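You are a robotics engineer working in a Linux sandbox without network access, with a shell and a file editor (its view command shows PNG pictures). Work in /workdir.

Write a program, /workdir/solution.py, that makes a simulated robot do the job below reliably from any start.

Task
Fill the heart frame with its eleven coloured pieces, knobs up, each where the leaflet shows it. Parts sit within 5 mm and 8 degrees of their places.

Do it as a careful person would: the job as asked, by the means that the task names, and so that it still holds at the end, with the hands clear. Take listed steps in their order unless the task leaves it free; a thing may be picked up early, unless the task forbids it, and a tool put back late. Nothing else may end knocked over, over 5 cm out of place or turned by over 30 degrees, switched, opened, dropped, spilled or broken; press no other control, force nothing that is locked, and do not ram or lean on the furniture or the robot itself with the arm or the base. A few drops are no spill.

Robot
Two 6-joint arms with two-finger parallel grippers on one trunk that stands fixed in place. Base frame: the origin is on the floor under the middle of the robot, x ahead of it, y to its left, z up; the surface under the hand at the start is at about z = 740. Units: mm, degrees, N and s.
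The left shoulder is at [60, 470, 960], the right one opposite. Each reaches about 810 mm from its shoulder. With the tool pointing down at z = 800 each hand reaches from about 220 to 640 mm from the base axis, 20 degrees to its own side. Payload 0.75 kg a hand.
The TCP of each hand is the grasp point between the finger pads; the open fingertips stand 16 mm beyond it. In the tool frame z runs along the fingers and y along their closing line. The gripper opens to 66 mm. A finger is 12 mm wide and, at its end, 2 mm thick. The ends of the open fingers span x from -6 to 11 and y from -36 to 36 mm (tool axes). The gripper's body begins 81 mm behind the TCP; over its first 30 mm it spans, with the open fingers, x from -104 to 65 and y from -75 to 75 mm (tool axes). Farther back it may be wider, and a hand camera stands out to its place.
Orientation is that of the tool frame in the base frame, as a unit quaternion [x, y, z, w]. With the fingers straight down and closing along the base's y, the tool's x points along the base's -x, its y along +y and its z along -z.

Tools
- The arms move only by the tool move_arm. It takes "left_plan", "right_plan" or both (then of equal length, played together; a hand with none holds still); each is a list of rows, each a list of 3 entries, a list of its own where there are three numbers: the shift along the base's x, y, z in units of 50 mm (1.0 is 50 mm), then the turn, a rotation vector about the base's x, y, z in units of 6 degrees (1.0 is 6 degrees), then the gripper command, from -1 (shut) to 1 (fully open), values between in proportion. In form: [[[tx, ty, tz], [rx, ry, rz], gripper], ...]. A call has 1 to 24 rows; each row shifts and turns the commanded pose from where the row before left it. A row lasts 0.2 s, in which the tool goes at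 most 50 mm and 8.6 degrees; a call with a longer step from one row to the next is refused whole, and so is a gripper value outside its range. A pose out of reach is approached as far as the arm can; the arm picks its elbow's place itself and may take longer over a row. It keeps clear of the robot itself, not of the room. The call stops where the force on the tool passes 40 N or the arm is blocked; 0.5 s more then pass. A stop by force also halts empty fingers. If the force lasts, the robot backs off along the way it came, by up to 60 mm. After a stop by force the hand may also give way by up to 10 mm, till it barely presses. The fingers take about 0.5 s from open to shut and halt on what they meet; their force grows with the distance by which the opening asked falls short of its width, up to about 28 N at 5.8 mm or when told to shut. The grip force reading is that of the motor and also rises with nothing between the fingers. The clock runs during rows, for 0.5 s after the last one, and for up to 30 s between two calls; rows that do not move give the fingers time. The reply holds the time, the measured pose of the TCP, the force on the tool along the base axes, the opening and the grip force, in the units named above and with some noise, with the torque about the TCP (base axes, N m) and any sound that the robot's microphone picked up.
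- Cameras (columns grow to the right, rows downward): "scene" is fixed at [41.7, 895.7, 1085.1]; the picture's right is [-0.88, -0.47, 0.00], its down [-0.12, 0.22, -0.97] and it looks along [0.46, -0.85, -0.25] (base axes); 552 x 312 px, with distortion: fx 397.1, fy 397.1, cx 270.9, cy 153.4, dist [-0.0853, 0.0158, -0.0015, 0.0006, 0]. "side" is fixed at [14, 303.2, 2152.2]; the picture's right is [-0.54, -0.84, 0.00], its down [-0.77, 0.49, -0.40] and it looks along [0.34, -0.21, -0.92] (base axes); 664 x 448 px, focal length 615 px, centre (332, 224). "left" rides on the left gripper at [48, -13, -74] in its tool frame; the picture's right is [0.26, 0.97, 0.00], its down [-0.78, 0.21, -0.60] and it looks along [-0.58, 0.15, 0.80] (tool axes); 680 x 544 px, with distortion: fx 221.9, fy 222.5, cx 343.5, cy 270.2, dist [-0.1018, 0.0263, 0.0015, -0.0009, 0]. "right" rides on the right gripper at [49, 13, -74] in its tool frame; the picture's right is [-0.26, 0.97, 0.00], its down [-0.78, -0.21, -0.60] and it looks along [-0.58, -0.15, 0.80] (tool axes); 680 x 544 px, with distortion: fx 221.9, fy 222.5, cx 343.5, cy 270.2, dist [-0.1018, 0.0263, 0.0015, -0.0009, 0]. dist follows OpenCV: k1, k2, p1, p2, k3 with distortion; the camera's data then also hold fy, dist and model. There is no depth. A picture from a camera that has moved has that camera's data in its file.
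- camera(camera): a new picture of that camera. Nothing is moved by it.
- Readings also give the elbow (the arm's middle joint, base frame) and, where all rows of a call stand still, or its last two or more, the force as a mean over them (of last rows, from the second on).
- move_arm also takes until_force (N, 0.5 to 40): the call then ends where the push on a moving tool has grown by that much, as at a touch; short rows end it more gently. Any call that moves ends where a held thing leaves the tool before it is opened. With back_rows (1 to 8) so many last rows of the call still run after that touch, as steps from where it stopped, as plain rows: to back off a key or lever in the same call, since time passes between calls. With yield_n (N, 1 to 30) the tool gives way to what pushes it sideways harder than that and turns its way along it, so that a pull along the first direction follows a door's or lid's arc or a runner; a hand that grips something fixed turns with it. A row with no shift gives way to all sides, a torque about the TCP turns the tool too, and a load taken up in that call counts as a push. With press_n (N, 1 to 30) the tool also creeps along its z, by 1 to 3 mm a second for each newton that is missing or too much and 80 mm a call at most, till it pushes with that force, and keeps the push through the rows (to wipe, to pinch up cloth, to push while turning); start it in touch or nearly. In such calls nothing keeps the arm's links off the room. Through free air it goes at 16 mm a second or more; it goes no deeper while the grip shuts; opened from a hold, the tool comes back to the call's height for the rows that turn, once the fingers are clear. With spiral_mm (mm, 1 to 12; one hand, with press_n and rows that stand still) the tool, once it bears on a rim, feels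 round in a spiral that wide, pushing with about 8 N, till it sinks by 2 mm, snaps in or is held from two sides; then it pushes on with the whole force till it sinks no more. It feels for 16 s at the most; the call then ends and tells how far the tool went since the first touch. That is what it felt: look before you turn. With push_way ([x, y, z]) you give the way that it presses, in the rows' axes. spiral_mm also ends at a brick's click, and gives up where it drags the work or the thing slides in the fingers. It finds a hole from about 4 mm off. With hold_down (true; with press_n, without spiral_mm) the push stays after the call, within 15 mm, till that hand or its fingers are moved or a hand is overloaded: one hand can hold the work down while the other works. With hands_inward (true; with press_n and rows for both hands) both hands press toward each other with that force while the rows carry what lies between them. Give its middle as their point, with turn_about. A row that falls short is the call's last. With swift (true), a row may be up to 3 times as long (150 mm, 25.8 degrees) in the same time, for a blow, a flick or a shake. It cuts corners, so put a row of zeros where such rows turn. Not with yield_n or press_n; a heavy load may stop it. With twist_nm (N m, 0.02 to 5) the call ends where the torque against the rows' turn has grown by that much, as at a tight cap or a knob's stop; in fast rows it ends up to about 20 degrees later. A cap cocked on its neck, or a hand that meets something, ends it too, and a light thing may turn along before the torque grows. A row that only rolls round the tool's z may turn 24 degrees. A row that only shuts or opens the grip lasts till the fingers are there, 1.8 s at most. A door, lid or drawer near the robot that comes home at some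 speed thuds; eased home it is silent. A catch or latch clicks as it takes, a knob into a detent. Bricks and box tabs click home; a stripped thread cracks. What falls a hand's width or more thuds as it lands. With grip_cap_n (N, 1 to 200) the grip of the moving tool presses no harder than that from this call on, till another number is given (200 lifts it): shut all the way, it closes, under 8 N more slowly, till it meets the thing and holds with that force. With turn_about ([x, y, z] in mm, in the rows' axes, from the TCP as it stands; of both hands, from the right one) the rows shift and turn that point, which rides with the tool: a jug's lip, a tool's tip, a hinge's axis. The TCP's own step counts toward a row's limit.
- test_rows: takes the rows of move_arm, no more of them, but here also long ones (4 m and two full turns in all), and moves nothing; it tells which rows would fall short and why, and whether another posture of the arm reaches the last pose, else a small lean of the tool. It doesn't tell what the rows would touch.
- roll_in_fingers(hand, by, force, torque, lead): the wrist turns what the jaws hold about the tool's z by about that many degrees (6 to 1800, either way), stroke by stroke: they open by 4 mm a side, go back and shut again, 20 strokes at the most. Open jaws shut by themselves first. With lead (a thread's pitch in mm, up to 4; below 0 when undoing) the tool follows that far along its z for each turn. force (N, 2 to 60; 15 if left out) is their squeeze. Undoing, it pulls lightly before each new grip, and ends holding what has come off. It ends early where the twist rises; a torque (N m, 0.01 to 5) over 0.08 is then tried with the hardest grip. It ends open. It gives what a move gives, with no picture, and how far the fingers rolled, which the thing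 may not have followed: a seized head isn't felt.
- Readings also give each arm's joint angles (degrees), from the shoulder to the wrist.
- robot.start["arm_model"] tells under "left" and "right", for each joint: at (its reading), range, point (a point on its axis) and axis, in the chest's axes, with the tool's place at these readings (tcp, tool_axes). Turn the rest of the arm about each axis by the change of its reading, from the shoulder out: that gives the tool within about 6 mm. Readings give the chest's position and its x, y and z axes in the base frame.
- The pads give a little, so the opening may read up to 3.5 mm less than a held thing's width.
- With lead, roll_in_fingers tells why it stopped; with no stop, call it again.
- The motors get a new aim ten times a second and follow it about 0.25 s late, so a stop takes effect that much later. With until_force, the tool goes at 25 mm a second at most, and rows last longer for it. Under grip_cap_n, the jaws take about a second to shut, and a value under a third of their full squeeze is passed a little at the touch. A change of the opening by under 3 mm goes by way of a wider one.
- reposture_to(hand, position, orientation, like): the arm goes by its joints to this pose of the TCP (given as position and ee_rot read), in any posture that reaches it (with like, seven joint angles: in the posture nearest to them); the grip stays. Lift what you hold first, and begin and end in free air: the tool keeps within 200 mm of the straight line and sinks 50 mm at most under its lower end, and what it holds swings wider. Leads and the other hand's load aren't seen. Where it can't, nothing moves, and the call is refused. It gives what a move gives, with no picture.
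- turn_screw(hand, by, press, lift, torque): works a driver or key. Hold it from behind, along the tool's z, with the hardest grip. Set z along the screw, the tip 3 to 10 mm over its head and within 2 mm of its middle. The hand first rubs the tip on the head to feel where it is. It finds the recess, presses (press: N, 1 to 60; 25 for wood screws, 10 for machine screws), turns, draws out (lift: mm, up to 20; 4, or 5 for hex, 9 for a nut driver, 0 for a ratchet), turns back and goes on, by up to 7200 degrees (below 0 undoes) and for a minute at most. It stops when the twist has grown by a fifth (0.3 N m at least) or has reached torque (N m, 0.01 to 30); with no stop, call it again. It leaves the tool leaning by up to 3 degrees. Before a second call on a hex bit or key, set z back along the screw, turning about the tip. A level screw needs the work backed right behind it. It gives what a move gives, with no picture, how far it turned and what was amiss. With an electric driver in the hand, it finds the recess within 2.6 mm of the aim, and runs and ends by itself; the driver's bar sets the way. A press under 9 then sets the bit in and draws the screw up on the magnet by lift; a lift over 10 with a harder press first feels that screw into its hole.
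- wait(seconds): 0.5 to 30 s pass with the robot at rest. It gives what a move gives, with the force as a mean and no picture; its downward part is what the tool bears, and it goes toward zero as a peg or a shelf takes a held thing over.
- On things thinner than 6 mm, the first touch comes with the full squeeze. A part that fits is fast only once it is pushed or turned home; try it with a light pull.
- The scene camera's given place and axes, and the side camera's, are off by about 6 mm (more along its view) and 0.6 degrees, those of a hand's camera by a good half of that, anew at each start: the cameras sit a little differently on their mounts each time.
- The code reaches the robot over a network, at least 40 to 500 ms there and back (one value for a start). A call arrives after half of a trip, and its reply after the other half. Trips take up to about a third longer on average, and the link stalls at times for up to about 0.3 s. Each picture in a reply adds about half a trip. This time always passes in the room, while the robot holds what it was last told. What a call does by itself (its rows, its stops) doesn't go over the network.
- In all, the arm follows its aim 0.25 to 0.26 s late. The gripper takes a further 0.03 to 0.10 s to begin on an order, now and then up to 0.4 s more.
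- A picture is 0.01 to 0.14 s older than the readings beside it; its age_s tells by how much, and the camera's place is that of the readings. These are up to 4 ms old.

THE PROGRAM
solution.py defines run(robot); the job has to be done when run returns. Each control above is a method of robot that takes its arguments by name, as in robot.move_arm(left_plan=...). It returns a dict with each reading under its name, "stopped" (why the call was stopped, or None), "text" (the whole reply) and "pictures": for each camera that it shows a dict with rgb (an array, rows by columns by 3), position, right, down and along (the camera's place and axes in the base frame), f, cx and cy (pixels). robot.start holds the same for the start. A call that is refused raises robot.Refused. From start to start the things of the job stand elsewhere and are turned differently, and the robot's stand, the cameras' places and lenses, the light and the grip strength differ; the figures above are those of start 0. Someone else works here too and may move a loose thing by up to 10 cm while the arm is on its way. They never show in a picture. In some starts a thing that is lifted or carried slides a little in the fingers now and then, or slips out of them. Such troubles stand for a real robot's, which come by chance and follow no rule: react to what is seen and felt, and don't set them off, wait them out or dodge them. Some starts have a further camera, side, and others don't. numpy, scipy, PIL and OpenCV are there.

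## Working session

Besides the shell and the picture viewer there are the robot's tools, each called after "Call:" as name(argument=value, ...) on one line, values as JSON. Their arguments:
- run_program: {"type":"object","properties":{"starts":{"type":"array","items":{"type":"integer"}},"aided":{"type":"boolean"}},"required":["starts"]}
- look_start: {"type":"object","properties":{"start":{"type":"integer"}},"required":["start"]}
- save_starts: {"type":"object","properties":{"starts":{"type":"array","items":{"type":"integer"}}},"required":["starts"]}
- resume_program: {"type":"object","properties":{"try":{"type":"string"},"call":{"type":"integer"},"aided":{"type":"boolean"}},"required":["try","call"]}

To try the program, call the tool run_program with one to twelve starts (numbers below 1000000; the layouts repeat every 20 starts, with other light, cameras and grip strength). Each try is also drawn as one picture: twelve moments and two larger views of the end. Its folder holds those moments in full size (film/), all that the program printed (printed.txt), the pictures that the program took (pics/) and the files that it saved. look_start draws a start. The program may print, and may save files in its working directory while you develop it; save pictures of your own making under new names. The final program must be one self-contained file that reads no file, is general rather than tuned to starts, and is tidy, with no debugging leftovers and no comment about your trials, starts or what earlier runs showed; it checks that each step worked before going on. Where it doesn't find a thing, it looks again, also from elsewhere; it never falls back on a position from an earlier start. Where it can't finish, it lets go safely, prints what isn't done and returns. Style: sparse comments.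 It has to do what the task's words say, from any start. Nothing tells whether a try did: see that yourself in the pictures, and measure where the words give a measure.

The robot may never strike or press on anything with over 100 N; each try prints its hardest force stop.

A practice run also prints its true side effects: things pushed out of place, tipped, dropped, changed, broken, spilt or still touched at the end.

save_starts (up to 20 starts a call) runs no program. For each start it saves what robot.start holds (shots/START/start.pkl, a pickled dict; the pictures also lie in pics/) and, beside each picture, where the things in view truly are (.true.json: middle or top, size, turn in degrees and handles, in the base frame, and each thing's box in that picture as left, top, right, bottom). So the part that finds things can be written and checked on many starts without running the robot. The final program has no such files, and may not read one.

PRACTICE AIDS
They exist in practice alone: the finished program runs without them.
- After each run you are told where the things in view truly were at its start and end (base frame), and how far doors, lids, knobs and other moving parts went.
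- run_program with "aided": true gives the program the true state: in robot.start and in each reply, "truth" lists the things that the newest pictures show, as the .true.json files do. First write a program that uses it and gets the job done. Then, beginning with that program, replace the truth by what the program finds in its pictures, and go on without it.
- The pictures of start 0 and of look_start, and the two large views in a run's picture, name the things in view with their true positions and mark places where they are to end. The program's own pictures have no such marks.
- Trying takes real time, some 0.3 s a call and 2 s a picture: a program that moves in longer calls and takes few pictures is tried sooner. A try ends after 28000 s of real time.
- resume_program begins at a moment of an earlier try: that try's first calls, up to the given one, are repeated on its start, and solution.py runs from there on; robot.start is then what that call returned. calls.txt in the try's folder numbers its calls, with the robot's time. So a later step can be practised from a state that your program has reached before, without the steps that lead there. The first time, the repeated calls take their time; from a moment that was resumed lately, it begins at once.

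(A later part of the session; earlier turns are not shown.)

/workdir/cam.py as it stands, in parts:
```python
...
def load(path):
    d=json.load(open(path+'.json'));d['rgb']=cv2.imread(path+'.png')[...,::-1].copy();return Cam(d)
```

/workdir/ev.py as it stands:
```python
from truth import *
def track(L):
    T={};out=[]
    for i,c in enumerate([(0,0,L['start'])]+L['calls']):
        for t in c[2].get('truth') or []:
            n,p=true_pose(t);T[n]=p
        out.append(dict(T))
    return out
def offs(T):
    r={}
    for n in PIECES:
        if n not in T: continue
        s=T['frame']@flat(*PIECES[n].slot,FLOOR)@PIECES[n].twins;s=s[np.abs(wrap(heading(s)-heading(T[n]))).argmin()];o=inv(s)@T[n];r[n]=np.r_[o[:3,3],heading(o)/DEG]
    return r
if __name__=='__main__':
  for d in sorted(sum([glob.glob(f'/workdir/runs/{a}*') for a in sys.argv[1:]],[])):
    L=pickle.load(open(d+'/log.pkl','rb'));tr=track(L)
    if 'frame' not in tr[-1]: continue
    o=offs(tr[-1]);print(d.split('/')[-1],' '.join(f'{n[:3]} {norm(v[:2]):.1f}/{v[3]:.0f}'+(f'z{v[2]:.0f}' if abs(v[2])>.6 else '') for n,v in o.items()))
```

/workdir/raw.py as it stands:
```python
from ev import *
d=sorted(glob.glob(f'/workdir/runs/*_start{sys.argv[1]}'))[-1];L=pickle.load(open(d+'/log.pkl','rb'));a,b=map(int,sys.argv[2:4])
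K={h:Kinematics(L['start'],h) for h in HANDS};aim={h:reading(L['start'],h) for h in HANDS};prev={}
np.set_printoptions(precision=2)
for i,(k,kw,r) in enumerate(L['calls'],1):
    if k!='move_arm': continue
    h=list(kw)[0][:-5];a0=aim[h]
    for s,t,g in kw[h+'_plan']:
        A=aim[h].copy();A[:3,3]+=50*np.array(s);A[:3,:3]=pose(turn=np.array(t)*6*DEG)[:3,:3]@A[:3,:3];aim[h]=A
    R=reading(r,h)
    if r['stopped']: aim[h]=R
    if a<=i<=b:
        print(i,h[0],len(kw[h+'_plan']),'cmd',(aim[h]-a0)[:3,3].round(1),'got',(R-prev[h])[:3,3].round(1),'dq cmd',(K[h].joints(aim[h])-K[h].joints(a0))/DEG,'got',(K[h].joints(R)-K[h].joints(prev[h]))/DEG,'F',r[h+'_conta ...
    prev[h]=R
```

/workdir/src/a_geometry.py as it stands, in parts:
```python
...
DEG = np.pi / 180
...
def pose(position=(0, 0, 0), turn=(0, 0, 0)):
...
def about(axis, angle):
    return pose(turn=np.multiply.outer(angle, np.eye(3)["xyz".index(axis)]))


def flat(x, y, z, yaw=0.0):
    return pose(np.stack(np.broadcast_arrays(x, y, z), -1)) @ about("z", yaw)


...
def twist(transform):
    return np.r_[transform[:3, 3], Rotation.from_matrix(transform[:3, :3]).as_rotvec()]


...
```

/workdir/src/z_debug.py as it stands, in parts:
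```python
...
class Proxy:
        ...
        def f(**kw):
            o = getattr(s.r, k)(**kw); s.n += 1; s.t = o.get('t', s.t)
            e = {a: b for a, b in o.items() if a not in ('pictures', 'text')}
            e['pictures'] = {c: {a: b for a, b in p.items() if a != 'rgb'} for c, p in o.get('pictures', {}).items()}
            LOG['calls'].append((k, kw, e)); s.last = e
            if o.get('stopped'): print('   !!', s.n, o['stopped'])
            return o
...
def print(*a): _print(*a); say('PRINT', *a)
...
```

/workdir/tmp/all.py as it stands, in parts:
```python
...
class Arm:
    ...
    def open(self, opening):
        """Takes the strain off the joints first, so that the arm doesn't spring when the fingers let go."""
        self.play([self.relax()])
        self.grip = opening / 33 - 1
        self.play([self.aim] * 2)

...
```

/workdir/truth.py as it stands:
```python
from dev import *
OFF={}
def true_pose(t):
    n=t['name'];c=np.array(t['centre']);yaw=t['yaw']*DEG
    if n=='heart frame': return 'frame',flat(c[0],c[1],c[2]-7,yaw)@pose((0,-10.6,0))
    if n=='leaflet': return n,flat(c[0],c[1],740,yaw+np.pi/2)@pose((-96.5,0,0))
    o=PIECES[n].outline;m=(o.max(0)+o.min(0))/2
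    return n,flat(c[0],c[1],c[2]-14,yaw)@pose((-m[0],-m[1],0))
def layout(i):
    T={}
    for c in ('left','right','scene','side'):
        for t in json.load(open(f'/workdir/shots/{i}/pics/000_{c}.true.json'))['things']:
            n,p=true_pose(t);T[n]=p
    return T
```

View /workdir/runs/010_start34/film.png

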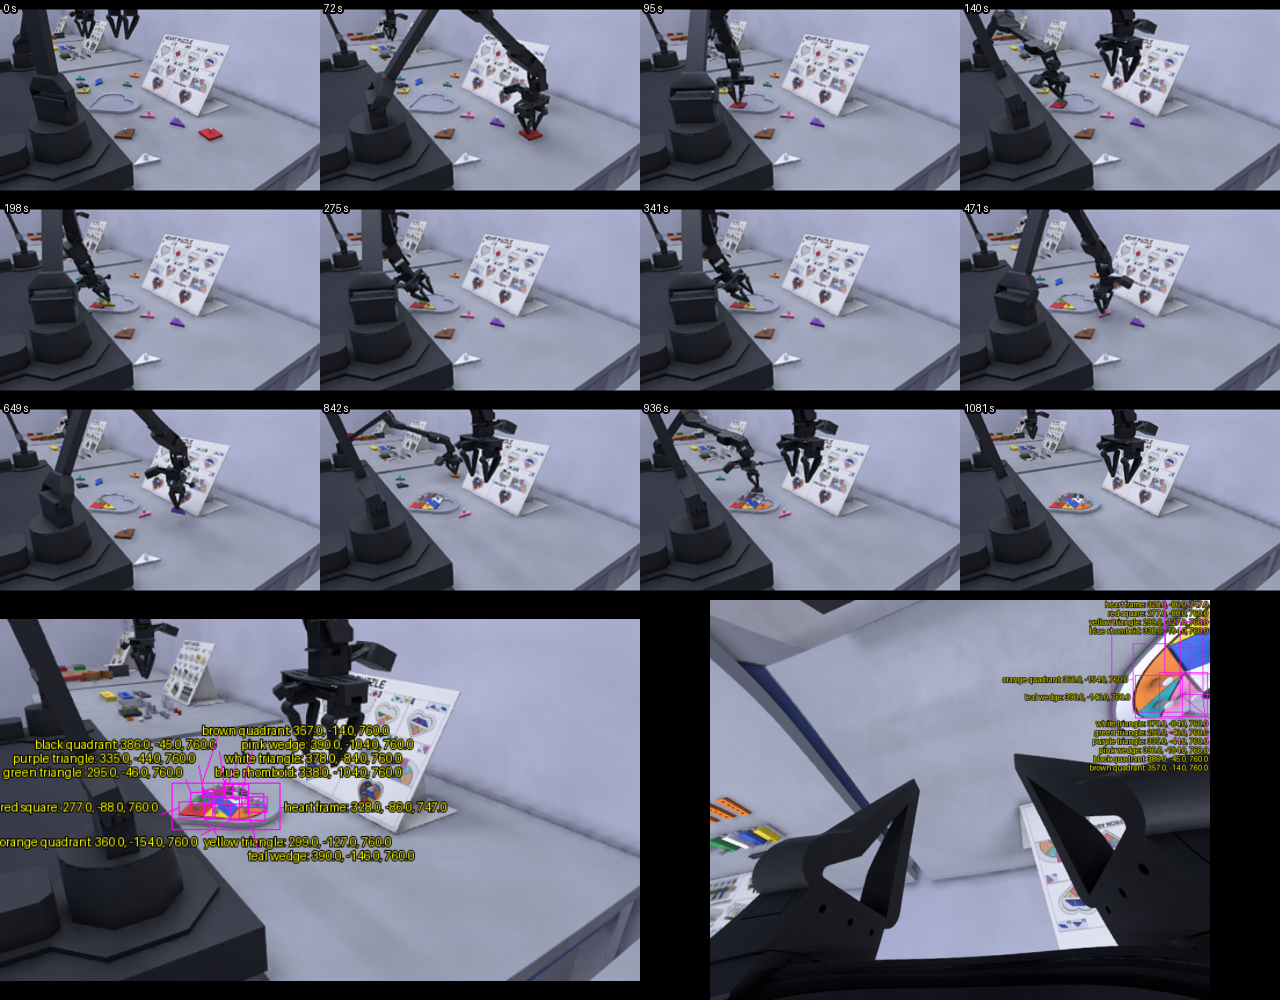

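```bash
cd /workdir && python3 raw.py 34 110 150 | cut -c1-150; python3 raw.py 34 210 235 | cut -c1-150; grep -v -e '  align' -e 'fell short' runs/010_start34/debug.txt | cut -c1-200 | awk -F'[[ ]' '$2>205 && $2<420' | uniq -f3 | head -90
```

```text
110 r 2 cmd [ 0.4 -1.1 -0.3] got [ 0.2 -1.4 -0.1] dq cmd [ 0.02  0.12 -0.13  0.14  0.5  -0.05] got [ 0.04  0.03 -0.   -0.08  0.45  0.48] F [-0.2, -0.5
111 r 2 cmd [3.3 4.6 2.2] got [1.  2.  1.4] dq cmd [-0.28  0.08 -0.75  0.13 -0.29 -0.45] got [-0.03 -0.08 -0.14 -0.33 -0.26 -0.31] F [-1.2, -3.0, 2.5]
112 r 2 cmd [-3.  -5.6 -3.7] got [-0.1 -0.9 -0.4] dq cmd [0.14 0.1  0.73 0.14 0.26 0.45] got [-0.04  0.02  0.02  0.22  0.14  0.22] F [1.0, 0.3, 1.1] 
113 r 2 cmd [-1.3  1.  -0.8] got [ 0.   0.  -0.1] dq cmd [ 0.14  0.1   0.    0.06 -0.24 -0.4 ] got [-0.05  0.01 -0.03  0.24 -0.03 -0.25] F [0.1, -0.8,
114 r 5 cmd [ -0.4  -0.4 -11.8] got [ 0.1  1.1 -0.2] dq cmd [-0.    1.83 -0.02 -2.34 -1.18  2.76] got [ 0.01  0.03  0.09 -0.5  -0.46  0.21] F [0.3, 1.
115 r 6 cmd [ 1.   2.4 -0.2] got [1.  1.2 1.1] dq cmd [-0.    0.24 -0.37 -0.28 -0.15  0.33] got [-0.1  -0.04 -0.23  0.21 -0.01 -0.1 ] F [0.1, -1.0, 0.
116 r 6 cmd [-1.1 -2.5 -2.9] got [-0.1 -1.1  0.6] dq cmd [-0.    0.24  0.34 -0.28 -0.15  0.33] got [ 0.04 -0.22  0.36 -0.64 -0.08  0.4 ] F [0.8, -0.3,
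117 r 5 cmd [ 8.6 11.4 52.8] got [ 6.   5.4 38. ] dq cmd [-0.24 -7.24 -0.65  4.76  3.01 -6.26] got [-0.47 -4.94 -1.18  4.44  3.08 -6.06] F [0.5, 0.0, 
118 r 7 cmd [ -9.9 -15.6 -47.3] got [ -4.5  -9.7 -33.8] dq cmd [ 0.28  6.09  1.12 -2.91 -1.89  4.46] got [ 0.03  4.19  1.14 -2.54 -1.88  4.16] F [0.2,
120 r 3 cmd [-1.9  0.1 -6.8] got [-1.7 -0.6 -5. ] dq cmd [ 0.18  0.97  0.14 -1.37 -0.85  1.59] got [ 0.17  0.55  0.45 -1.15 -0.8   1.4 ] F [0.2, 1.0, 
121 r 2 cmd [ 0.5  5.4 -0.2] got [-0.6  1.1 -1.2] dq cmd [ 0.21  0.44 -0.78 -0.22 -0.13  0.3 ] got [ 0.19  0.32 -0.28  0.    0.18  0.27] F [-1.2, -2.8
122 r 2 cmd [-0.7 -0.  -1.6] got [0.3 0.7 0.7] dq cmd [ 0.07  0.25 -0.03 -0.09 -0.08  0.16] got [ 0.08 -0.02 -0.07 -0.32  0.08 -0.03] F [1.1, -3.0, 4.
123 r 2 cmd [-1.3 -2.  -1.8] got [-0.5  0.3 -0.2] dq cmd [ 0.04  0.1   0.32 -0.08 -0.1   0.07] got [ 0.01 -0.02  0.05  0.12 -0.18 -0.16] F [0.6, -2.0,
125 r 2 cmd [-1.6 -2.2 -1.7] got [-0.1 -0.4 -0.1] dq cmd [ 0.09  0.05  0.43 -0.33 -0.12  0.49] got [ 0.02  0.01 -0.    0.04  0.14  0.07] F [1.1, 1.4, 
126 r 2 cmd [-0.3 -0.  -0.7] got [-0.1 -0.1  0.1] dq cmd [ 0.02  0.1   0.01 -0.1  -0.07  0.15] got [ 0.01 -0.03  0.03  0.    0.    0.01] F [0.5, 1.2, 
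127 r 2 cmd [-0.3 -0.  -0.8] got [-0.1  0.   0. ] dq cmd [ 0.02  0.11  0.   -0.1  -0.08  0.15] got [ 0.07  0.    0.04 -0.26  0.02  0.29] F [0.9, 0.7, 
128 r 2 cmd [0.7 2.4 0.4] got [ 0.   1.3 -0.3] dq cmd [ 0.03  0.11 -0.32 -0.15 -0.09  0.25] got [-0.09  0.08 -0.14  0.38 -0.31 -0.59] F [1.7, 0.1, 2.7
130 r 2 cmd [-0.1 -1.1 -1.5] got [0.1 0.1 0.2] dq cmd [ 0.15  0.3  -0.09 -0.25  0.44  0.43] got [ 0.06 -0.04  0.13 -0.58 -0.12  0.49] F [1.5, -1.3, 4.
131 r 2 cmd [0. 0. 0.] got [-0.3 -0.7  0. ] dq cmd [ 0.  0.  0. -0.  0.  0.] got [ 0.04 -0.04  0.06  0.03  0.16  0.22] F [-0.5, -3.3, 4.2] 
132 r 4 cmd [-1.7  3.6  4.2] got [0.1 0.1 0.1] dq cmd [ 0.81 -0.31 -0.37 -0.34  1.06  1.09] got [ 0.01  0.03 -0.1   0.13  0.14 -0.26] F [-1.1, -2.9, 3
133 r 6 cmd [-50.7 -78.4  25. ] got [0.  0.1 0. ] dq cmd [  4.69 -12.14  16.8    0.79   3.38  14.51] got [ 0.01  0.01 -0.02  0.01  0.01 -0.01] F [0.0,
134 r 2 cmd [0. 0. 0.] got [0.  0.1 0. ] dq cmd [0. 0. 0. 0. 0. 0.] got [-0.    0.   -0.    0.   -0.02 -0.11] F [-0.6, -3.6, 3.5] 
135 r 4 cmd [-1.2  4.6  4.6] got [0.  0.1 0. ] dq cmd [ 0.92 -0.4  -0.55 -0.    1.11  0.55] got [ 0.01  0.01 -0.02  0.01  0.01 -0.01] F [-0.9, -2.5, 3
136 r 6 cmd [-50.8 -78.7  25.1] got [0.  0.1 0.1] dq cmd [  7.1  -13.42  14.27   8.46   5.66   8.88] got [ 0.01 -0.   -0.02  0.03  0.02 -0.03] F [-1.9
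137 r 2 cmd [0. 0. 0.] got [0. 0. 0.] dq cmd [-0.  0.  0. -0.  0. -0.] got [ 0.02  0.04 -0.09  0.1   0.15 -0.11] F [0.2, -1.7, 3.3] 
138 r 3 cmd [-1.1  4.7  5.1] got [0.  0.2 0.1] dq cmd [ 1.08 -0.46 -0.82  0.28  1.55  0.5 ] got [ 0.01  0.01 -0.04  0.04  0.03 -0.04] F [-1.5, -2.4, 3
139 r 6 cmd [-50.9 -79.   24.8] got [0. 0. 0.] dq cmd [ 12.06 -16.37  11.35  14.    10.93   7.92] got [0. 0. 0. 0. 0. 0.] F [0.4, -3.4, 3.0] 
140 r 2 cmd [0. 0. 0.] got [ 0.   0.  -0.1] dq cmd [-0.  0.  0.  0.  0. -0.] got [ 0.    0.02  0.   -0.02 -0.01  0.02] F [0.4, -3.3, 2.4] 
141 r 8 cmd [ -6.5  -3.7 -58.4] got [0.  0.1 0. ] dq cmd [  1.07  18.27   1.96  -9.62 -16.54  14.96] got [-0.03 -0.04  0.08 -0.1  -0.18 -0.01] F [-0.2
142 r 2 cmd [0. 0. 0.] got [0. 0. 0.] dq cmd [0. 0. 0. 0. 0. 0.] got [0. 0. 0. 0. 0. 0.] F [-0.2, -1.8, 3.3] 
143 r 8 cmd [ -6.5  -3.7 -58.3] got [0. 0. 0.] dq cmd [  1.07  19.99  -1.89 -21.91 -12.32  26.02] got [0. 0. 0. 0. 0. 0.] F [0.1, -1.7, 3.1] 
144 r 3 cmd [-1.1  4.9  5.6] got [0.2 0.8 0.3] dq cmd [ 1.12 -1.68 -0.48  3.89  1.7  -2.88] got [ 0.08  0.01  0.02 -0.55 -0.11  0.24] F [-0.5, -2.3, 4
145 r 24 cmd [ 25.  -18.   28.5] got [0. 0. 0.] dq cmd [-63.75 -16.82  11.97 144.98 -10.49 -54.49] got [0. 0. 0. 0. 0. 0.] F [0.2, -1.7, 5.4] 
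146 r 11 cmd [-1.   0.8 19.6] got [ 0.3 -1.5 -0.1] dq cmd [  47.92   -8.05    7.77 -207.07    6.23  -40.81] got [-0.02  0.02 -0.04  0.19  0.46  0.29] 
147 r 2 cmd [0. 0. 0.] got [ 0.  -0.1  0. ] dq cmd [0. 0. 0. 0. 0. 0.] got [ 0.02  0.03 -0.06  0.09  0.14 -0.1 ] F [0.6, -2.6, 5.7] 
148 r 3 cmd [-0.9  5.   5.8] got [0. 0. 0.] dq cmd [  3.22  -3.09  -0.67  12.91  -0.17 -10.25] got [0. 0. 0. 0. 0. 0.] F [0.3, -2.6, 5.2] 
149 r 3 cmd [ 2.   0.2 22.8] got [0.  0.  0.1] dq cmd [ -0.06 -14.88  -1.04  43.13   2.36 -45.83] got [ 0.   -0.02 -0.    0.02  0.01 -0.02] F [-0.4, -
150 r 24 cmd [ 58.9 -14.7  72.4] got [0. 0. 0.] dq cmd [-36.94  -7.93 -21.53  49.92  29.53  68.71] got [0. 0. 0. 0. 0. 0.] F [0.9, -2.6, 5.3] 
210 r 23 cmd [  46.1 -373.2  156.2] got [0.1 0.  0. ] dq cmd [ -0.2    0.03   0.   -55.47 127.46 -86.5 ] got [-0.01  0.   -0.01 -0.   -0.   -0.01] F [
211 r 23 cmd [  46.  -373.2  156.2] got [0. 0. 0.] dq cmd [  -0.52   -0.17    0.    268.64 -114.79  247.91] got [0. 0. 0. 0. 0. 0.] F [0.4, 0.4, 1.5] 
212 r 23 cmd [  46.  -373.2  156.2] got [0. 0. 0.] dq cmd [   0.92   -0.37    0.   -212.25   60.54 -186.04] got [0. 0. 0. 0. 0. 0.] F [0.5, -0.5, 1.0]
213 r 23 cmd [  46.  -373.2  156.2] got [0. 0. 0.] dq cmd [ -1.09   0.17   0.   216.86   5.72 205.65] got [0. 0. 0. 0. 0. 0.] F [0.3, -1.0, 0.2] 
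214 r 23 cmd [  46.  -373.2  156.2] got [0. 0. 0.] dq cmd [   0.77   -0.5     0.   -214.13  -72.34 -186.41] got [0. 0. 0. 0. 0. 0.] F [-0.5, 0.2, 0.4]
215 r 24 cmd [  92.6 -132.6   -7.6] got [0. 0. 0.] dq cmd [  -0.25    0.39    0.    240.74  116.24 -135.25] got [0. 0. 0. 0. 0. 0.] F [1.3, 0.0, 0.8] 
216 r 9 cmd [ 25.2 -36.    7.8] got [ 24.8 -34.7   9.3] dq cmd [ -0.31  -0.03   0.   -40.16 -39.07 310.78] got [ -5.7   10.91 -19.79  11.24  29.72  30
217 r 24 cmd [  85.8 -125.3  -10.9] got [  82.6 -123.9  -18. ] dq cmd [   1.07   -0.01    0.   -212.79  -70.13 -161.53] got [-34.79 -15.77  22.63  30.
218 r 3 cmd [ 7.1 -8.6  1.8] got [ 7.9 -8.7  1.7] dq cmd [ 0.1   0.02  0.    0.11 13.63 -0.74] got [-0.14 -0.41  0.43 -4.16 -1.1  15.78] F [3.3, 1.5, 
220 r 3 cmd [-1.1  7.7 -5.7] got [ 0.2  6.9 -5. ] dq cmd [-0.01 -0.03  0.    4.45 -3.11 -5.01] got [-0.92 -0.18  1.58  4.85 -4.3  -6.75] F [3.9, 1.7, 
222 r 4 cmd [ -6.1  -2.2 -34.3] got [ -3.6  -1.9 -23.9] dq cmd [-0.03  0.11  0.   -1.86 -1.01  0.88] got [-0.12  2.88  1.09  0.4  -3.73 -0.56] F [1.0,
223 r 2 cmd [5.2 4.  2.3] got [0.8 0.7 0. ] dq cmd [ 0.02 -0.01  0.    0.72  0.38 -0.31] got [ 0.06  0.17 -0.35 -0.08  0.28  0.27] F [-2.6, -1.7, 2.7]
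224 r 2 cmd [ 7.9  3.2 14. ] got [4.3 3.2 3.1] dq cmd [ 0.03 -0.06  0.    2.84  0.26 -1.02] got [ 0.12 -0.09 -0.68 -0.07 -0.   -0.24] F [0.5, -0.8, -2
225 r 2 cmd [-7.2 -4.7 -9.4] got [-1.3 -0.4 -1.9] dq cmd [-0.02  0.04  0.   -2.01  0.22  0.5 ] got [ 0.02  0.06  0.44  0.05 -0.6   0.24] F [2.1, 1.1, 
226 r 2 cmd [3.7 1.3 2.2] got [-0.4 -0.7  0.4] dq cmd [ 0.01 -0.01  0.    0.35 -0.31  0.11] got [-0.01 -0.06 -0.01 -0.14  0.28  0.09] F [-1.6, -0.7, -
227 r 1 cmd [-3.1  0.6 -1.2] got [1.  0.3 0.3] dq cmd [-0.01  0.    0.   -0.22  0.07 -0.06] got [-0.08 -0.   -0.07  0.15 -0.14 -0.19] F [1.7, 1.5, -1.
228 r 2 cmd [0. 0. 0.] got [-0.1  0.   0. ] dq cmd [0. 0. 0. 0. 0. 0.] got [ 0.01 -0.01  0.02 -0.   -0.01  0.01] F [1.6, 1.0, -0.1] 
229 r 4 cmd [ 5.6  2.  22.2] got [-0.1  0.3 13.4] dq cmd [ 0.02 -0.07  0.    1.54  0.47 -0.53] got [-0.01 -1.83 -0.18  0.17  2.06  0.02] F [0.1, 0.3, 
230 r 5 cmd [-0.   0.2 36.6] got [ 1.2  0.2 36.1] dq cmd [ 0.   -0.1   0.   -0.08  0.38  0.12] got [ 0.08 -4.52 -1.21 -0.36  5.75  0.88] F [0.0, -0.1,
232 r 9 cmd [-27.7 167.1 -15.5] got [-24.2 166.5  -5. ] dq cmd [ -0.35  -0.1    0.    -0.79 -42.12  11.4 ] got [ 18.43  14.65 -25.61   0.01  12.49 -24
234 r 4 cmd [ -2.9  -5.2 -27.4] got [ -1.6   0.3 -23.6] dq cmd [-0.02  0.07  0.    6.05 -0.51 -6.04] got [-0.13  1.75  1.96  0.86 -4.65 -1.31] F [1.1,
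[206 332s] PLAN teal wedge left lean -5 stage [275.  75. 740.  50.   0.] from [319.  360.9 740.   55.    0. ]
[214 351s] PLAN pink wedge right lean 0 final from [ 410.  -271.5  740.  -131.     0. ]
[219 362s]   see r fra95 pin76 pur88 bro89
[221 364s]   see r fra95 pin83 pur87 bro89
[231 376s]   see r fra95 pin77 lea95 bro85 | pin off [162.9  17.   44.2 -43.8   0.8] held [ 2.2 -0.1 28.4]
[233 380s]   see r fra83 pin88 red!37 lea85 bro88 whi82 | pin off [ 0.6 -0.3 39.  -0.6  1.9] held [ 2.3 -0.2 28.2]
[235 382s]   see r fra!45 pin!13 red!23 lea94 bro83 whi72 | pin off [ 0.4 -2.5 14.9  0.2  0.6] held [ 2.3 -0.1 28.2]
[235 382s] PRINT pink wedge: it can't be made out in the fingers
[239 388s]   see r fra95 pin75 bro88 lea79 whi68 | pin off [142.5   9.6  50.1   0.2   0.1] held [ 2.3 -0.1 28.1]
[241 392s]   lower 1 OK [-0.8 -0.9  0.4  0.2  0.1] [-4.1, -2.7, 6.4]
[245 398s] PLAN pink wedge right lean 0 final from [ 399.1 -249.3  740.   -87.4    0. ]
[247 400s] norival pink wedge 247 NOT FOUND
[247 400s]   see r fra96 pin69 bro89 lea77 pur88
[249 403s]   see r fra96 pin76 bro89 pur88
[256 412s]   see r fra96 pin75 bro89 lea95 pur85 whi84 | pin off [139.7   8.5  45.   -0.1   1. ] held [ 1.9 -0.  27.9]
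[258 415s]   see r fra64 pin!39 gre!22 red!15 lea74 | pin off [ 0.7 -0.2 38.4 -0.4  0.4] held [ 1.9 -0.  27.9]
[258 415s] PRINT pink wedge: it can't be made out in the fingers
[261 419s]   see r fra96 pin75 bro89 lea95 pur89 whi86 | pin off [141.4   8.4  47.8  -0.4   0.6] held [ 1.8 -0.  27.7]
[263 424s]   lower 1 OK [ 0.  -1.3  0.5  0.3  0.1] [-3.4, -2.7, 4.6]
[267 429s] PLAN pink wedge right lean 0 final from [ 398.7 -250.1  740.   -87.8    0. ]
[269 431s]   see r fra96 pin76 bro89 lea76 pur88
[271 433s]   see r fra96 pin74 bro89 lea91 pur87
[279 443s]   see r fra96 pin73 bro89 lea95 pur88 whi86 | pin off [139.1   8.1  44.1   0.4   1. ] held [ 1.1 -0.1 29.4]
[281 446s]   see r fra76 pin52 gre!20 red!24 lea73 | pin off [ 0.5 -1.7 40.9 -0.2  0.4] held [ 1.2 -0.1 29.1]
[283 449s]   see r fra!28 pin!9 gre!52 red61(s4) lea60 bro76 | pin off [-1.1 -0.3 14.  -0.2  0.2] held [ 1.2 -0.1 29.1]
[283 449s] PRINT pink wedge: it can't be made out in the fingers
[287 455s]   see r fra96 pin73 lea95 bro89 pur89 whi83 | pin off [141.8   7.5  46.4   0.3   0.6] held [ 1.  -0.1 29.1]
[289 459s]   lower 1 OK [-2.4  1.9  0.8  0.   0.4] [-1.7, -1.6, 1.8]
[293 465s] PLAN pink wedge right lean 0 final from [ 401.8 -247.5  740.   -87.8    0. ]
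[295 466s]   see r fra96 pin79 lea77 bro89 pur88
[297 469s]   see r fra96 pin79 bro89 lea82 pur88
[303 477s]   see r fra96 pin74 bro89 lea95 pur88 whi79 | pin off [140.6   6.2  43.5   0.    0.7] held [ 1.3 -0.1 29.7]
[305 480s]   see r fra71 pin44 gre!22 red79 lea68 | pin off [-1.5  0.1 41.8 -0.2  0.5] held [ 1.5 -0.2 29.5]
[307 482s]   see r fra!31 pin!11 gre!50 red61 lea68 bro82 | pin off [-0.1 -1.3 15.4 -0.   0.2] held [ 1.5 -0.1 29.5]
[307 482s] PRINT pink wedge: it can't be made out in the fingers
[311 488s]   see r fra96 pin71 bro89 lea95 pur89 whi77 | pin off [141.5   6.2  46.9   0.2   0.4] held [ 1.3 -0.1 29.5]
[313 492s]   lower 1 OK [-0.4 -1.1  0.8  0.   0.3] [-1.9, -2.4, 3.9]
[317 498s] PLAN pink wedge right lean 0 final from [ 398.9 -249.6  740.   -87.7    0. ]
[319 500s]   see r fra96 pin75 bro89 lea77 pur88
[321 502s]   see r fra96 pin75 bro89 lea92 pur88
[328 511s]   see r fra96 pin76 lea95 bro89 pur88 whi86 | pin off [139.1   9.4  44.1   0.4   0.9] held [ 0.6 -0.1 28.6]
[330 514s]   see r fra72 pin47 gre!53 red81 lea73 | pin off [-0.2 -0.5 41.4 -0.1  0.2] held [ 0.8 -0.1 28.3]
[332 517s]   see r fra!30 pin!7 gre!49 red59 lea64 bro80 | pin off [ 0.3 -0.7 13.2 -0.   0.1] held [ 0.8 -0.1 28.3]
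[332 517s] PRINT pink wedge: it can't be made out in the fingers
[336 522s]   see r fra96 pin73 bro89 lea95 pur89 whi88 | pin off [142.3   6.1  46.7   0.3   0.8] held [ 0.6 -0.1 28.3]
[338 527s]   lower 1 OK [-0.7 -0.3  0.3 -0.   0.1] [-1.4, -0.2, 6.8]
[342 533s] PLAN pink wedge right lean 0 final from [ 399.7 -249.3  740.   -87.8    0. ]
[344 534s]   see r fra96 pin76 bro89 lea81 pur87
[346 537s]   see r fra96 pin80 bro89 lea92 pur88
[353 546s]   see r fra96 pin73 lea95 bro89 pur88 whi87 | pin off [140.9   9.1  44.5   0.2   1.2] held [ 1.4 -0.  28.9]
[355 549s]   see r fra75 pin50 gre!52 red72 lea74 | pin off [ 1.4  0.5 39.4 -0.1  0.5] held [ 1.6 -0.1 28.7]
[357 551s]   see r fra!33 pin!13 gre!50 red60 lea65 bro84 | pin off [-0.4 -0.4 16.6  0.3  0.3] held [ 1.6 -0.1 28.6]
[357 551s] PRINT pink wedge: it can't be made out in the fingers
[361 557s]   see r fra96 pin74 bro89 lea95 pur89 whi87 | pin off [140.9   6.8  48.2   0.3   1.1] held [ 1.4 -0.  28.7]
[363 561s]   lower 1 OK [-0.7  0.7 -0.1 -0.1  0. ] [-0.8, -1.2, 7.5]
[367 567s] PLAN pink wedge right lean 0 final from [ 400.7 -249.3  740.   -87.5    0. ]
[369 568s]   see r fra96 pin76 bro89 lea77 pur88
[371 570s]   see r fra96 pin78 bro89 lea82 pur88
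[377 578s]   see r fra96 pin73 bro89 lea95 pur88 whi85 | pin off [141.3   7.7  44.    1.    0.6] held [ 1.9 -0.  28.8]
[379 582s]   LOOSENED pink wedge
[379 582s]   see r fra72 pin62 gre!52 red74 lea73 | pin off [ 1.9  3.3 42.3  1.1 17.7] held [-1.4 -0.2 27.4]
[381 584s]   LOOSENED pink wedge
[381 584s]   see r fra79 pin62 gre!51 red68 lea65 bro85 whi87 | pin off [ 0.4 -2.5 18.8  0.4  3.6] held [ 2.2 -0.2 24.7]
[388 594s]   lower 3 OK [-3.3 -0.4  1.3  0.2  0.6] [-4.6, -2.8, 8.2]
[392 600s]   lower 3 BLOCKED [-1.8  0.2  4.9 -0.4  0.5] [-6.7, -6.4, 13.9]
[395 603s]   see r fra!26 pin!4 gre!49 red65 lea65 bro74 whi!56 | pin off [ 2.4 -3.9 13.8  0.1  0.3] held [ 2.2 -0.1 24.6]
[395 603s] PRINT pink wedge: it can't be made out in the fingers
[399 609s]   see r fra96 pin73(s4) lea95 pur87 bro87 whi73 | pin off [142.5   8.6  44.9   1.7   0.5] held [-1.3 -0.1 26.7]
[403 616s]   lower 3 OK [-0.2  1.4  1.3 -0.1  0.4] [-1.5, -3.4, 14.8]
[409 625s]   see r fra90 gre89 red93 pin87 lea76 pur87
[411 630s]   see r fra92 red85 gre91 pin86 lea85 ora89
[411 630s] INSPECT red 1.2 gre 0.9 yel! pur! 362.8 blu! 355.8 whi! 437.5 bro! 349.6 ora! 470.7 bla! 290.1 tea! 502.3 pin! 142.3
[413 633s]   see r fra94 red91 gre88 pin87 bro89 lea67 whi!56
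[413 633s] find yellow triangle 413 [ 301.8 -124.3  746.   -87.1    0. ]
[413 633s] DONE yellow triangle [-2.   3.3  0.2  0.5  0. ]
[413 633s] PLAN purple triangle right lean 0 final from [ 468.  -375.5  739.9   75.8    0. ]
[415 639s]   see r pur73 pin84 fra64 lea93 yel86 red66 gre69 bla90
[417 641s]   see r pur73 pin84 fra!49 lea94 yel89 red65 gre71
```

```bash
cd /workdir && python3 - <<'E'
import pickle
L=pickle.load(open('runs/010_start34/log.pkl','rb'))
print(L['start'].keys()); print(L['calls'][129][2].keys()); print(L['start']['text'][:3000])
print({k:v for k,v in L['start']['arm_model'].items() if k not in('left','right')})
E
ls start0/pics shots | head -30
```

```text
dict_keys(['stopped', 'text', 't', 'left_position', 'left_ee_rot', 'left_contact_force', 'left_moment', 'left_width', 'left_gripper_force', 'left_joint angles', 'left_elbow', 'right_position', 'right_ee_rot', 'right_contact_force', 'right_moment', 'right_width', 'right_gripper_force', 'right_joint angles', 'right_elbow', 'chest position', 'chest axes', 'truth', 'pictures', 'arm_model'])
dict_keys(['stopped', 't', 'left_position', 'left_ee_rot', 'left_contact_force', 'left_moment', 'left_width', 'left_gripper_force', 'left_joint angles', 'left_elbow', 'right_position', 'right_ee_rot', 'right_contact_force', 'right_moment', 'right_width', 'right_gripper_force', 'right_joint angles', 'right_elbow', "right joints allow a turn about the tool's z of", 'chest position', 'chest axes', 'truth', 'pictures'])
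t: 0.0
left_position: [287.4, 23.9, 1039.6]
left_ee_rot: [0.002, 1.0, 0.008, -0.003]
left_contact_force: [0.9, 0.1, -0.4]
left_moment: [0.01, -0.01, -0.03]
left_width: 66.1
left_gripper_force: 0.1
left_joint angles: [63.0, 32.1, 0.0, 47.1, 0.0, 101.8, 62.7]
left_elbow: [150.9, 282.9, 1181.4]
right_position: [322.0, -266.4, 1065.5]
right_ee_rot: [0.001, 1.0, -0.005, -0.005]
right_contact_force: [-0.1, -0.4, -0.1]
right_moment: [0.0, 0.01, 0.0]
right_width: 65.8
right_gripper_force: 0.0
right_joint angles: [37.8, -4.8, 0.0, 94.5, 0.0, 91.0, 37.9]
right_elbow: [88.9, -447.7, 1264.4]
chest position: [0.1, -0.1, 960.0]
chest axes: [[1.0, 0.0004, 0.0], [-0.0004, 1.0, 0.0], [0.0, 0.0, 1.0]]
{}
shots:
0
1
10
11
12
13
14
15
16
17
18
19
2
3
4
5
6
7
8
9

start0/pics:
000_left.json
000_left.png
000_right.json
000_right.png
000_scene.json
000_scene.png
000_side.json
```

```bash
cd /workdir && cat fv.py | head -30; ls runs/010_start34/pics | grep png | sed -n 40,60p; python3 - <<'E'
import cv2,glob,numpy as np
fs=[glob.glob(f'runs/010_start34/pics/{n:03d}_*.png') for n in (94,231,233,235,258,283)]
print(fs)
im=[cv2.imread(f[0]) for f in fs if f]
cv2.imwrite('tmp/a.png',cv2.resize(np.vstack([np.hstack(im[:3]),np.hstack(im[3:6])]),None,fx=.85,fy=.85))
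E
```

```text
from rl import *
# fv.py zoom crop start:call ...
k=int(sys.argv[1]);crop=tuple(map(int,sys.argv[2].split(',')));ims=[];RS={}
for a in sys.argv[3:]:
    d,n=a.split(':');n=int(n);R=RS.setdefault(d,Run(d));W,v=R.at(n);F=W.see(v)
    print(a,{a[:3]:(round(float(f.quality),2),int(f.extent),round(float(getattr(f,'surprise',0)),1)) for a,f in F.items() if f.extent>45});ims.append(draw(W,v,k=k,crop=crop))
tile(ims,max(1,1700//ims[0].shape[1]))
267_right.png
269_right.png
273_right.png
282_right.png
284_right.png
291_right.png
293_right.png
296_right.png
305_right.png
307_right.png
315_right.png
318_right.png
320_right.png
324_right.png
332_right.png
334_right.png
341_right.png
343_right.png
345_right.png
349_right.png
358_right.png
[[], [], [], [], [], []]Traceback (most recent call last):
  File "<stdin>", line 5, in <module>
    return _nx.concatenate(arrs, 1, dtype=dtype, casting=casting)
           ~~~~~~~~~~~~~~~^^^^^^^^^^^^^^^^^^^^^^^^^^^^^^^^^^^^^^^
ValueError: need at least one array to concatenate
```

```bash
cd /workdir && cat rl.py; python3 fv.py 1 0,0,680,544 34:94 34:231 34:233 34:235 34:258 34:283
```

```text
from truth import *
import copy
class Run:
    def __init__(s,d):
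        s.d=glob.glob(f'/workdir/runs/*_start{d}')[-1];s.L=pickle.load(open(s.d+'/log.pkl','rb'));s.sees={}
        fs=sorted([f for f in glob.glob(s.d+'/pics/*.png') if '/000_' not in f],key=lambda f:int(f.split('/')[-1].split('_')[0]));ns=[i+1 for i,c in enumerate(s.L['calls']) if c[0]=='camera'];assert len(fs)==len(ns),(len(fs),len(ns));s.files=dict(zip(ns,fs))
        for e in s.L['sees']: s.sees.setdefault(e[0],e)
    def world(s,snap):
        W=newworld(s.L['start'])
        for k,v in copy.deepcopy(snap).items(): setattr(W,k,v)
        return W
    def pic(s,n):
        (h,p),=s.L['calls'][n-1][2]['pictures'].items();p=dict(p);p['rgb']=cv2.imread(s.files[n])[...,::-1];return p
    def at(s,n):
        _,h,r,w,snap=s.sees[n];return s.world(snap),View(h,s.pic(n),r,w)
def tile(ims,cols,path='/workdir/tmp/a.png'):
    ims=list(ims)+[0*ims[0]]*(-len(ims)%cols);cv2.imwrite(path,np.vstack([np.hstack(ims[i:i+cols]) for i in range(0,len(ims),cols)]))
if __name__=='__main__':
    R=Run(sys.argv[1]);ims=[]
    k=int(sys.argv[2]);crop=tuple(map(int,sys.argv[3].split(',')))
    for n in map(int,sys.argv[4:]):
        W,v=R.at(n);F=W.see(v);print(n,{a[:3]:round(float(f.quality),2) for a,f in F.items() if f.extent>45});ims.append(draw(W,v,k=k,crop=crop))
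    tile(ims,max(1,1700//ims[0].shape[1]))
34:94 {'fra': (0.82, 800, 1.2), 'yel': (0.77, 248, 1.2), 'gre': (0.92, 124, 0.8), 'pin': (0.81, 83, 0.6)}
34:231 {'fra': (0.95, 209, 0.2), 'pin': (0.77, 208, 1.2), 'lea': (0.95, 360, 0.4), 'bro': (0.85, 155, 0.5)}
34:233 {'fra': (0.83, 710, 0.4), 'pin': (0.88, 209, 0.8), 'red': (0.37, 183, 0.4), 'lea': (0.85, 149, 0.7), 'bro': (0.88, 207, 0.8), 'whi': (0.82, 148, 2.5)}
34:235 {'fra': (0.45, 723, 0.5), 'pin': (0.13, 209, 0.4), 'red': (0.23, 199, 0.7), 'lea': (0.94, 99, 0.4), 'bro': (0.83, 183, 0.6), 'whi': (0.72, 84, 1.0)}
34:258 {'fra': (0.64, 706, 0.6), 'pin': (0.39, 192, 0.9), 'gre': (0.22, 88, 0.1), 'red': (0.15, 279, 0.3), 'lea': (0.74, 325, 0.4)}
34:283 {'fra': (0.28, 652, 0.3), 'pin': (0.09, 181, 0.3), 'gre': (0.52, 216, 1.1), 'red': (0.61, 376, 3.6), 'lea': (0.6, 335, 0.5), 'bro': (0.76, 45, 1.2)}
```

View /workdir/tmp/a.png

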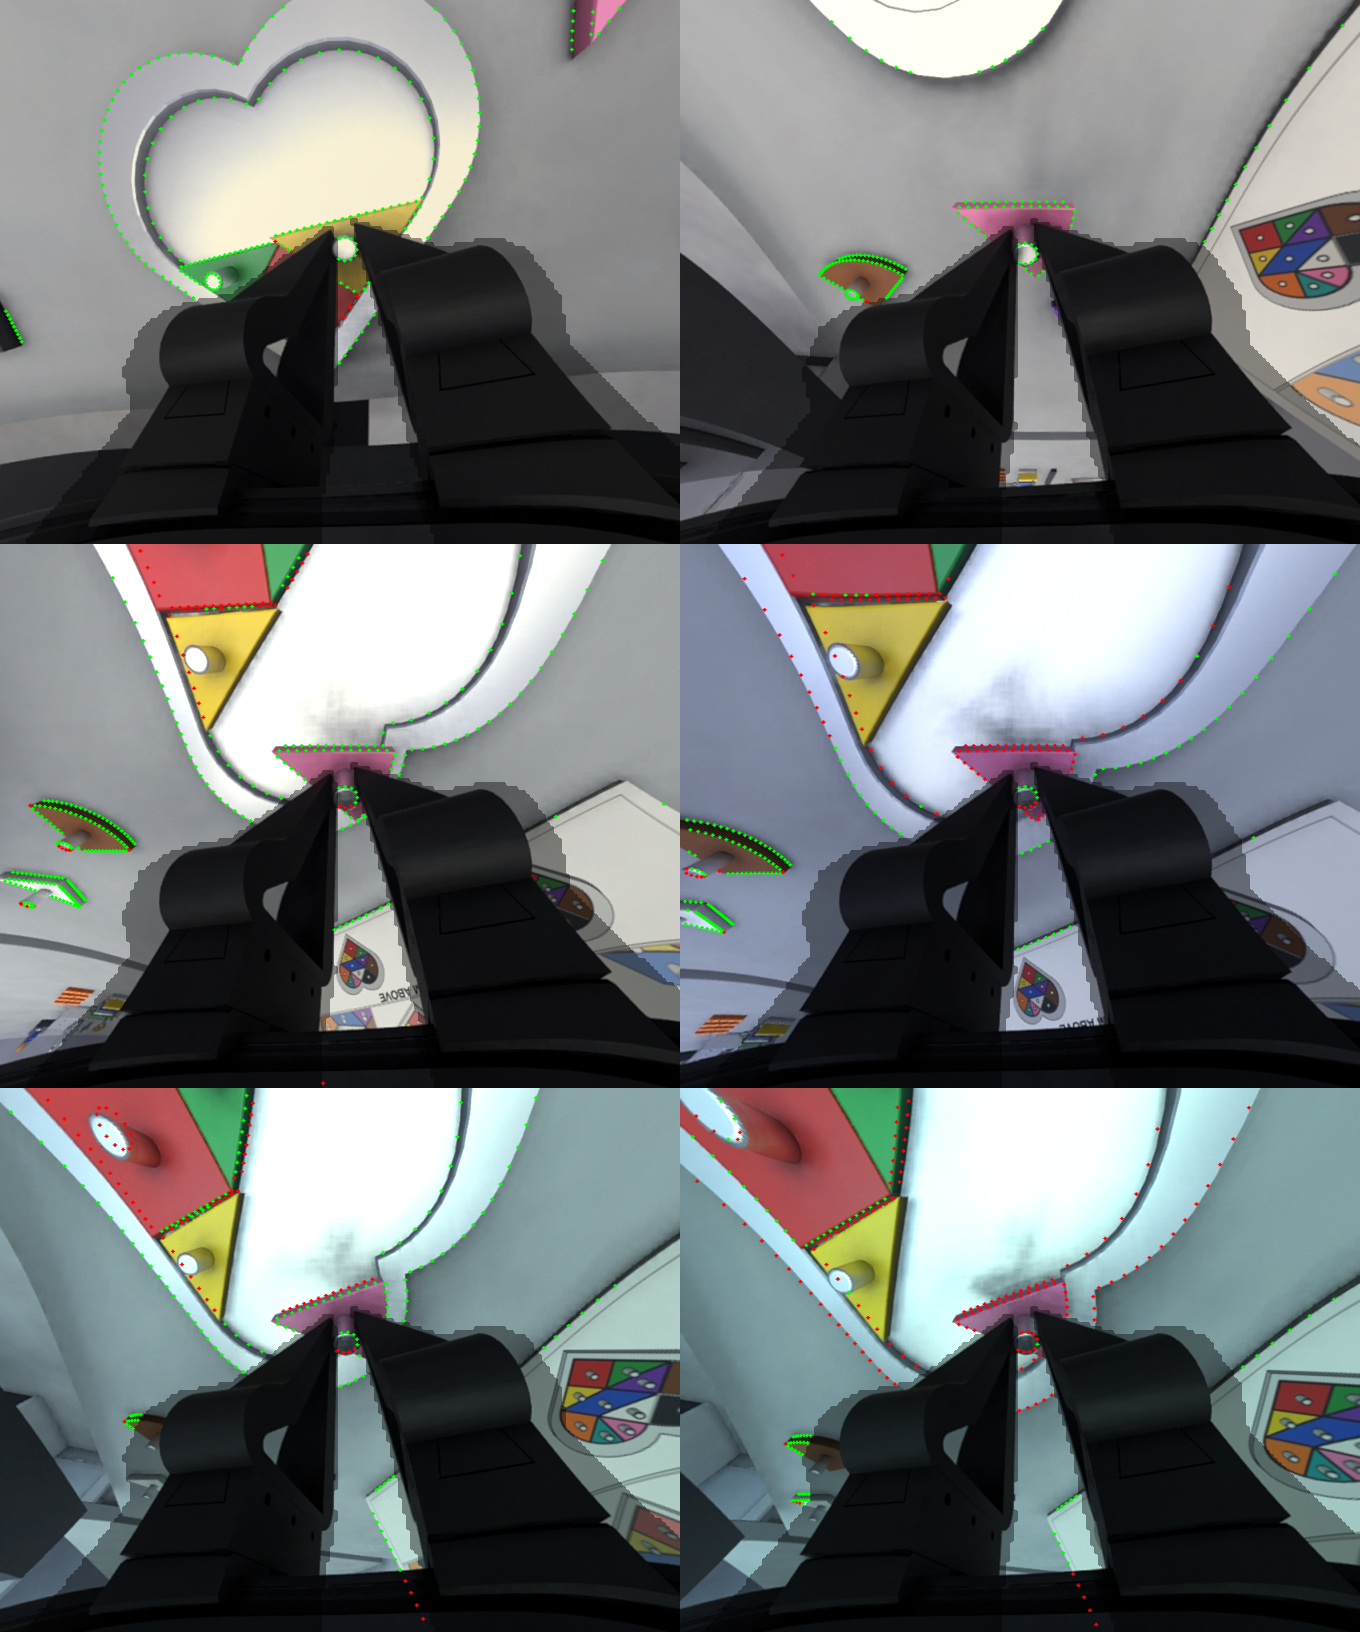

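```bash
cd /workdir && mkdir -p tmp/src_010 && cp src/* tmp/src_010/ && cat src/a_geometry.py src/b_vision.py > solution.py && cat >> solution.py <<'E'

def leaned(lean):
    return about("y", np.pi - np.asarray(lean))
def rd(r,h): return pose(r[h+"_position"], Rotation.from_quat(r[h+"_ee_rot"]).as_rotvec())
def rows(a,bs):
    out=[]
    for b in bs:
        out.append([((b-a)[:3,3]/50).tolist(),(twist(b@inv(a))[3:]/(6*DEG)).tolist(),1.0]);a=b
    return out
def run(robot):
    f=open('exp.txt','w')
    a=rd(robot.start,'right')
    for yaw in (0,):
      for lean in (-25,0,25):
        bs=[flat(x,-113,790,yaw*DEG)@leaned(lean*DEG) for x in range(400,150,-20)]
        r=robot.test_rows(right_plan=rows(a,bs))
        print(yaw,lean,{k:v for k,v in r.items() if k!='truth'},file=f)
E
```

```text
(no output)
```

Call:
run_program(starts=[34], aided=true)

```text
start 34: the program ran to its end; ended at 1 s after 3 calls; force stops 0; side effects: none; picture: runs/011_start34/film.png
truly, at the start (base frame, mm): heart frame middle [328.0, -86.0, 747.0], turned -88.0 degrees; red square middle [520.0, -507.0, 754.0], turned 40.0 degrees; yellow triangle middle [285.0, 124.0, 754.0], turned 12.0 degrees; blue rhomboid middle [399.0, 244.0, 754.0], turned -108.0 degrees; white triangle middle [266.0, -504.0, 754.0], turned -14.0 degrees; green triangle middle [507.0, 112.0, 754.0], turned -101.0 degrees; purple triangle middle [469.0, -376.0, 754.0], turned 76.0 degrees; orange quadrant middle [629.0, 233.0, 754.0], turned -162.0 degrees; teal wedge middle [333.0, 362.0, 754.0], turned 56.0 degrees; pink wedge middle [417.0, -266.0, 754.0], turned -131.0 degrees; black quadrant middle [292.0, 228.0, 754.0], turned -50.0 degrees; brown quadrant middle [279.0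, -356.0, 754.0], turned -87.0 degrees; leaflet middle [660.0, -174.0, 873.0], turned -88.0 degrees
truly, at the end (base frame, mm): heart frame middle [328.0, -86.0, 747.0], turned -88.0 degrees; red square middle [520.0, -507.0, 754.0], turned 40.0 degrees; yellow triangle middle [285.0, 124.0, 754.0], turned 12.0 degrees; blue rhomboid middle [399.0, 244.0, 754.0], turned -108.0 degrees; white triangle middle [266.0, -504.0, 754.0], turned -14.0 degrees; green triangle middle [507.0, 112.0, 754.0], turned -101.0 degrees; purple triangle middle [469.0, -376.0, 754.0], turned 76.0 degrees; orange quadrant middle [629.0, 233.0, 754.0], turned -162.0 degrees; teal wedge middle [333.0, 362.0, 754.0], turned 56.0 degrees; pink wedge middle [417.0, -266.0, 754.0], turned -131.0 degrees; black quadrant middle [292.0, 228.0, 754.0], turned -50.0 degrees; brown quadrant middle [279.0, -356.0, 754.0], turned -87.0 degrees; leaflet middle [660.0, -174.0, 873.0], turned -88.0 degrees
```

```bash
cd /workdir && cat runs/011_start34/exp.txt; cat runs/011_start34/calls.txt
```

```text
0 -25 {'stopped': None, 'text': "right hand would fall short: row 12, 13 (row 12: the arm would meet the robot's body; short by 15.0 mm and 0.0 degrees; no clear posture reaches the last pose from here)", 'right hand would fall short': "row 12, 13 (row 12: the arm would meet the robot's body; short by 15.0 mm and 0.0 degrees; no clear posture reaches the last pose from here)", 'pictures': {}}
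0 0 {'stopped': None, 'text': "right hand would fall short: row 12, 13 (row 12: the arm would meet the robot's body; short by 21.0 mm and 0.0 degrees; no clear posture reaches the last pose from here)", 'right hand would fall short': "row 12, 13 (row 12: the arm would meet the robot's body; short by 21.0 mm and 0.0 degrees; no clear posture reaches the last pose from here)", 'pictures': {}}
0 25 {'stopped': None, 'text': "right hand would fall short: row 9, 10, 11, 12, 13 (row 9: the arm would meet the robot's body; short by 19.0 mm and 0.0 degrees; no clear posture reaches the last pose from here)", 'right hand would fall short': "row 9, 10, 11, 12, 13 (row 9: the arm would meet the robot's body; short by 19.0 mm and 0.0 degrees; no clear posture reaches the last pose from here)", 'pictures': {}}
1 0.2 s test_rows
2 0.5 s test_rows
3 0.8 s test_rows
```

```bash
cd /workdir && cat src/a_geometry.py src/b_vision.py > solution.py && cat >> solution.py <<'E'

import pickle
def leaned(lean):
    return about("y", np.pi - np.asarray(lean))
def rd(r,h): return pose(r[h+"_position"], Rotation.from_quat(r[h+"_ee_rot"]).as_rotvec())
def rows(a,bs):
    out=[]
    for b in bs:
        out.append([((b-a)[:3,3]/50).tolist(),(twist(b@inv(a))[3:]/(6*DEG)).tolist(),1.0]);a=b
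    return out
def run(robot):
    out=[]
    for h,sg in (('right',-1),('left',1)):
      a=rd(robot.start,h)
      for y in ((0,113,280,400,500) if h=='right' else (113,400)):
        for z in (765,820,950):
          for yaw in range(-120,181,30):
            for lean in (-30,0,30):
                first=[flat(370,sg*y,z,-sg*yaw*DEG*k)@leaned(lean*DEG) for k in (.5,1)]
                xs=list(range(360,140,-10))
                bs=first+[flat(x,sg*y,z,-sg*yaw*DEG)@leaned(lean*DEG) for x in xs]
                r=robot.test_rows(**{h+'_plan':rows(a,bs)})
                out.append((h,y,z,yaw,lean,np.array(bs),r['text']))
    pickle.dump(out,open('exp.pkl','wb'))
E
```

```text
(no output)
```

Call:
run_program(starts=[34], aided=true)

```text
start 34: the program ran to its end; ended at 201 s after 693 calls; force stops 0; side effects: none; picture: runs/012_start34/film.png
truly, at the start (base frame, mm): heart frame middle [328.0, -86.0, 747.0], turned -88.0 degrees; red square middle [520.0, -507.0, 754.0], turned 40.0 degrees; yellow triangle middle [285.0, 124.0, 754.0], turned 12.0 degrees; blue rhomboid middle [399.0, 244.0, 754.0], turned -108.0 degrees; white triangle middle [266.0, -504.0, 754.0], turned -14.0 degrees; green triangle middle [507.0, 112.0, 754.0], turned -101.0 degrees; purple triangle middle [469.0, -376.0, 754.0], turned 76.0 degrees; orange quadrant middle [629.0, 233.0, 754.0], turned -162.0 degrees; teal wedge middle [333.0, 362.0, 754.0], turned 56.0 degrees; pink wedge middle [417.0, -266.0, 754.0], turned -131.0 degrees; black quadrant middle [292.0, 228.0, 754.0], turned -50.0 degrees; brown quadrant middle [279.0, -356.0, 754.0], turned -87.0 degrees; leaflet middle [660.0, -174.0, 873.0], turned -88.0 degrees
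truly, at the end (base frame, mm): heart frame middle [328.0, -86.0, 747.0], turned -88.0 degrees; red square middle [520.0, -507.0, 754.0], turned 40.0 degrees; yellow triangle middle [285.0, 124.0, 754.0], turned 12.0 degrees; blue rhomboid middle [399.0, 244.0, 754.0], turned -108.0 degrees; white triangle middle [266.0, -504.0, 754.0], turned -14.0 degrees; green triangle middle [507.0, 112.0, 754.0], turned -101.0 degrees; purple triangle middle [469.0, -376.0, 754.0], turned 76.0 degrees; orange quadrant middle [629.0, 233.0, 754.0], turned -162.0 degrees; teal wedge middle [333.0, 362.0, 754.0], turned 56.0 degrees; pink wedge middle [417.0, -266.0, 754.0], turned -131.0 degrees; black quadrant middle [292.0, 228.0, 754.0], turned -50.0 degrees; brown quadrant middle [279.0, -356.0, 754.0], turned -87.0 degrees; leaflet middle [660.0, -174.0, 873.0], turned -88.0 degrees
```

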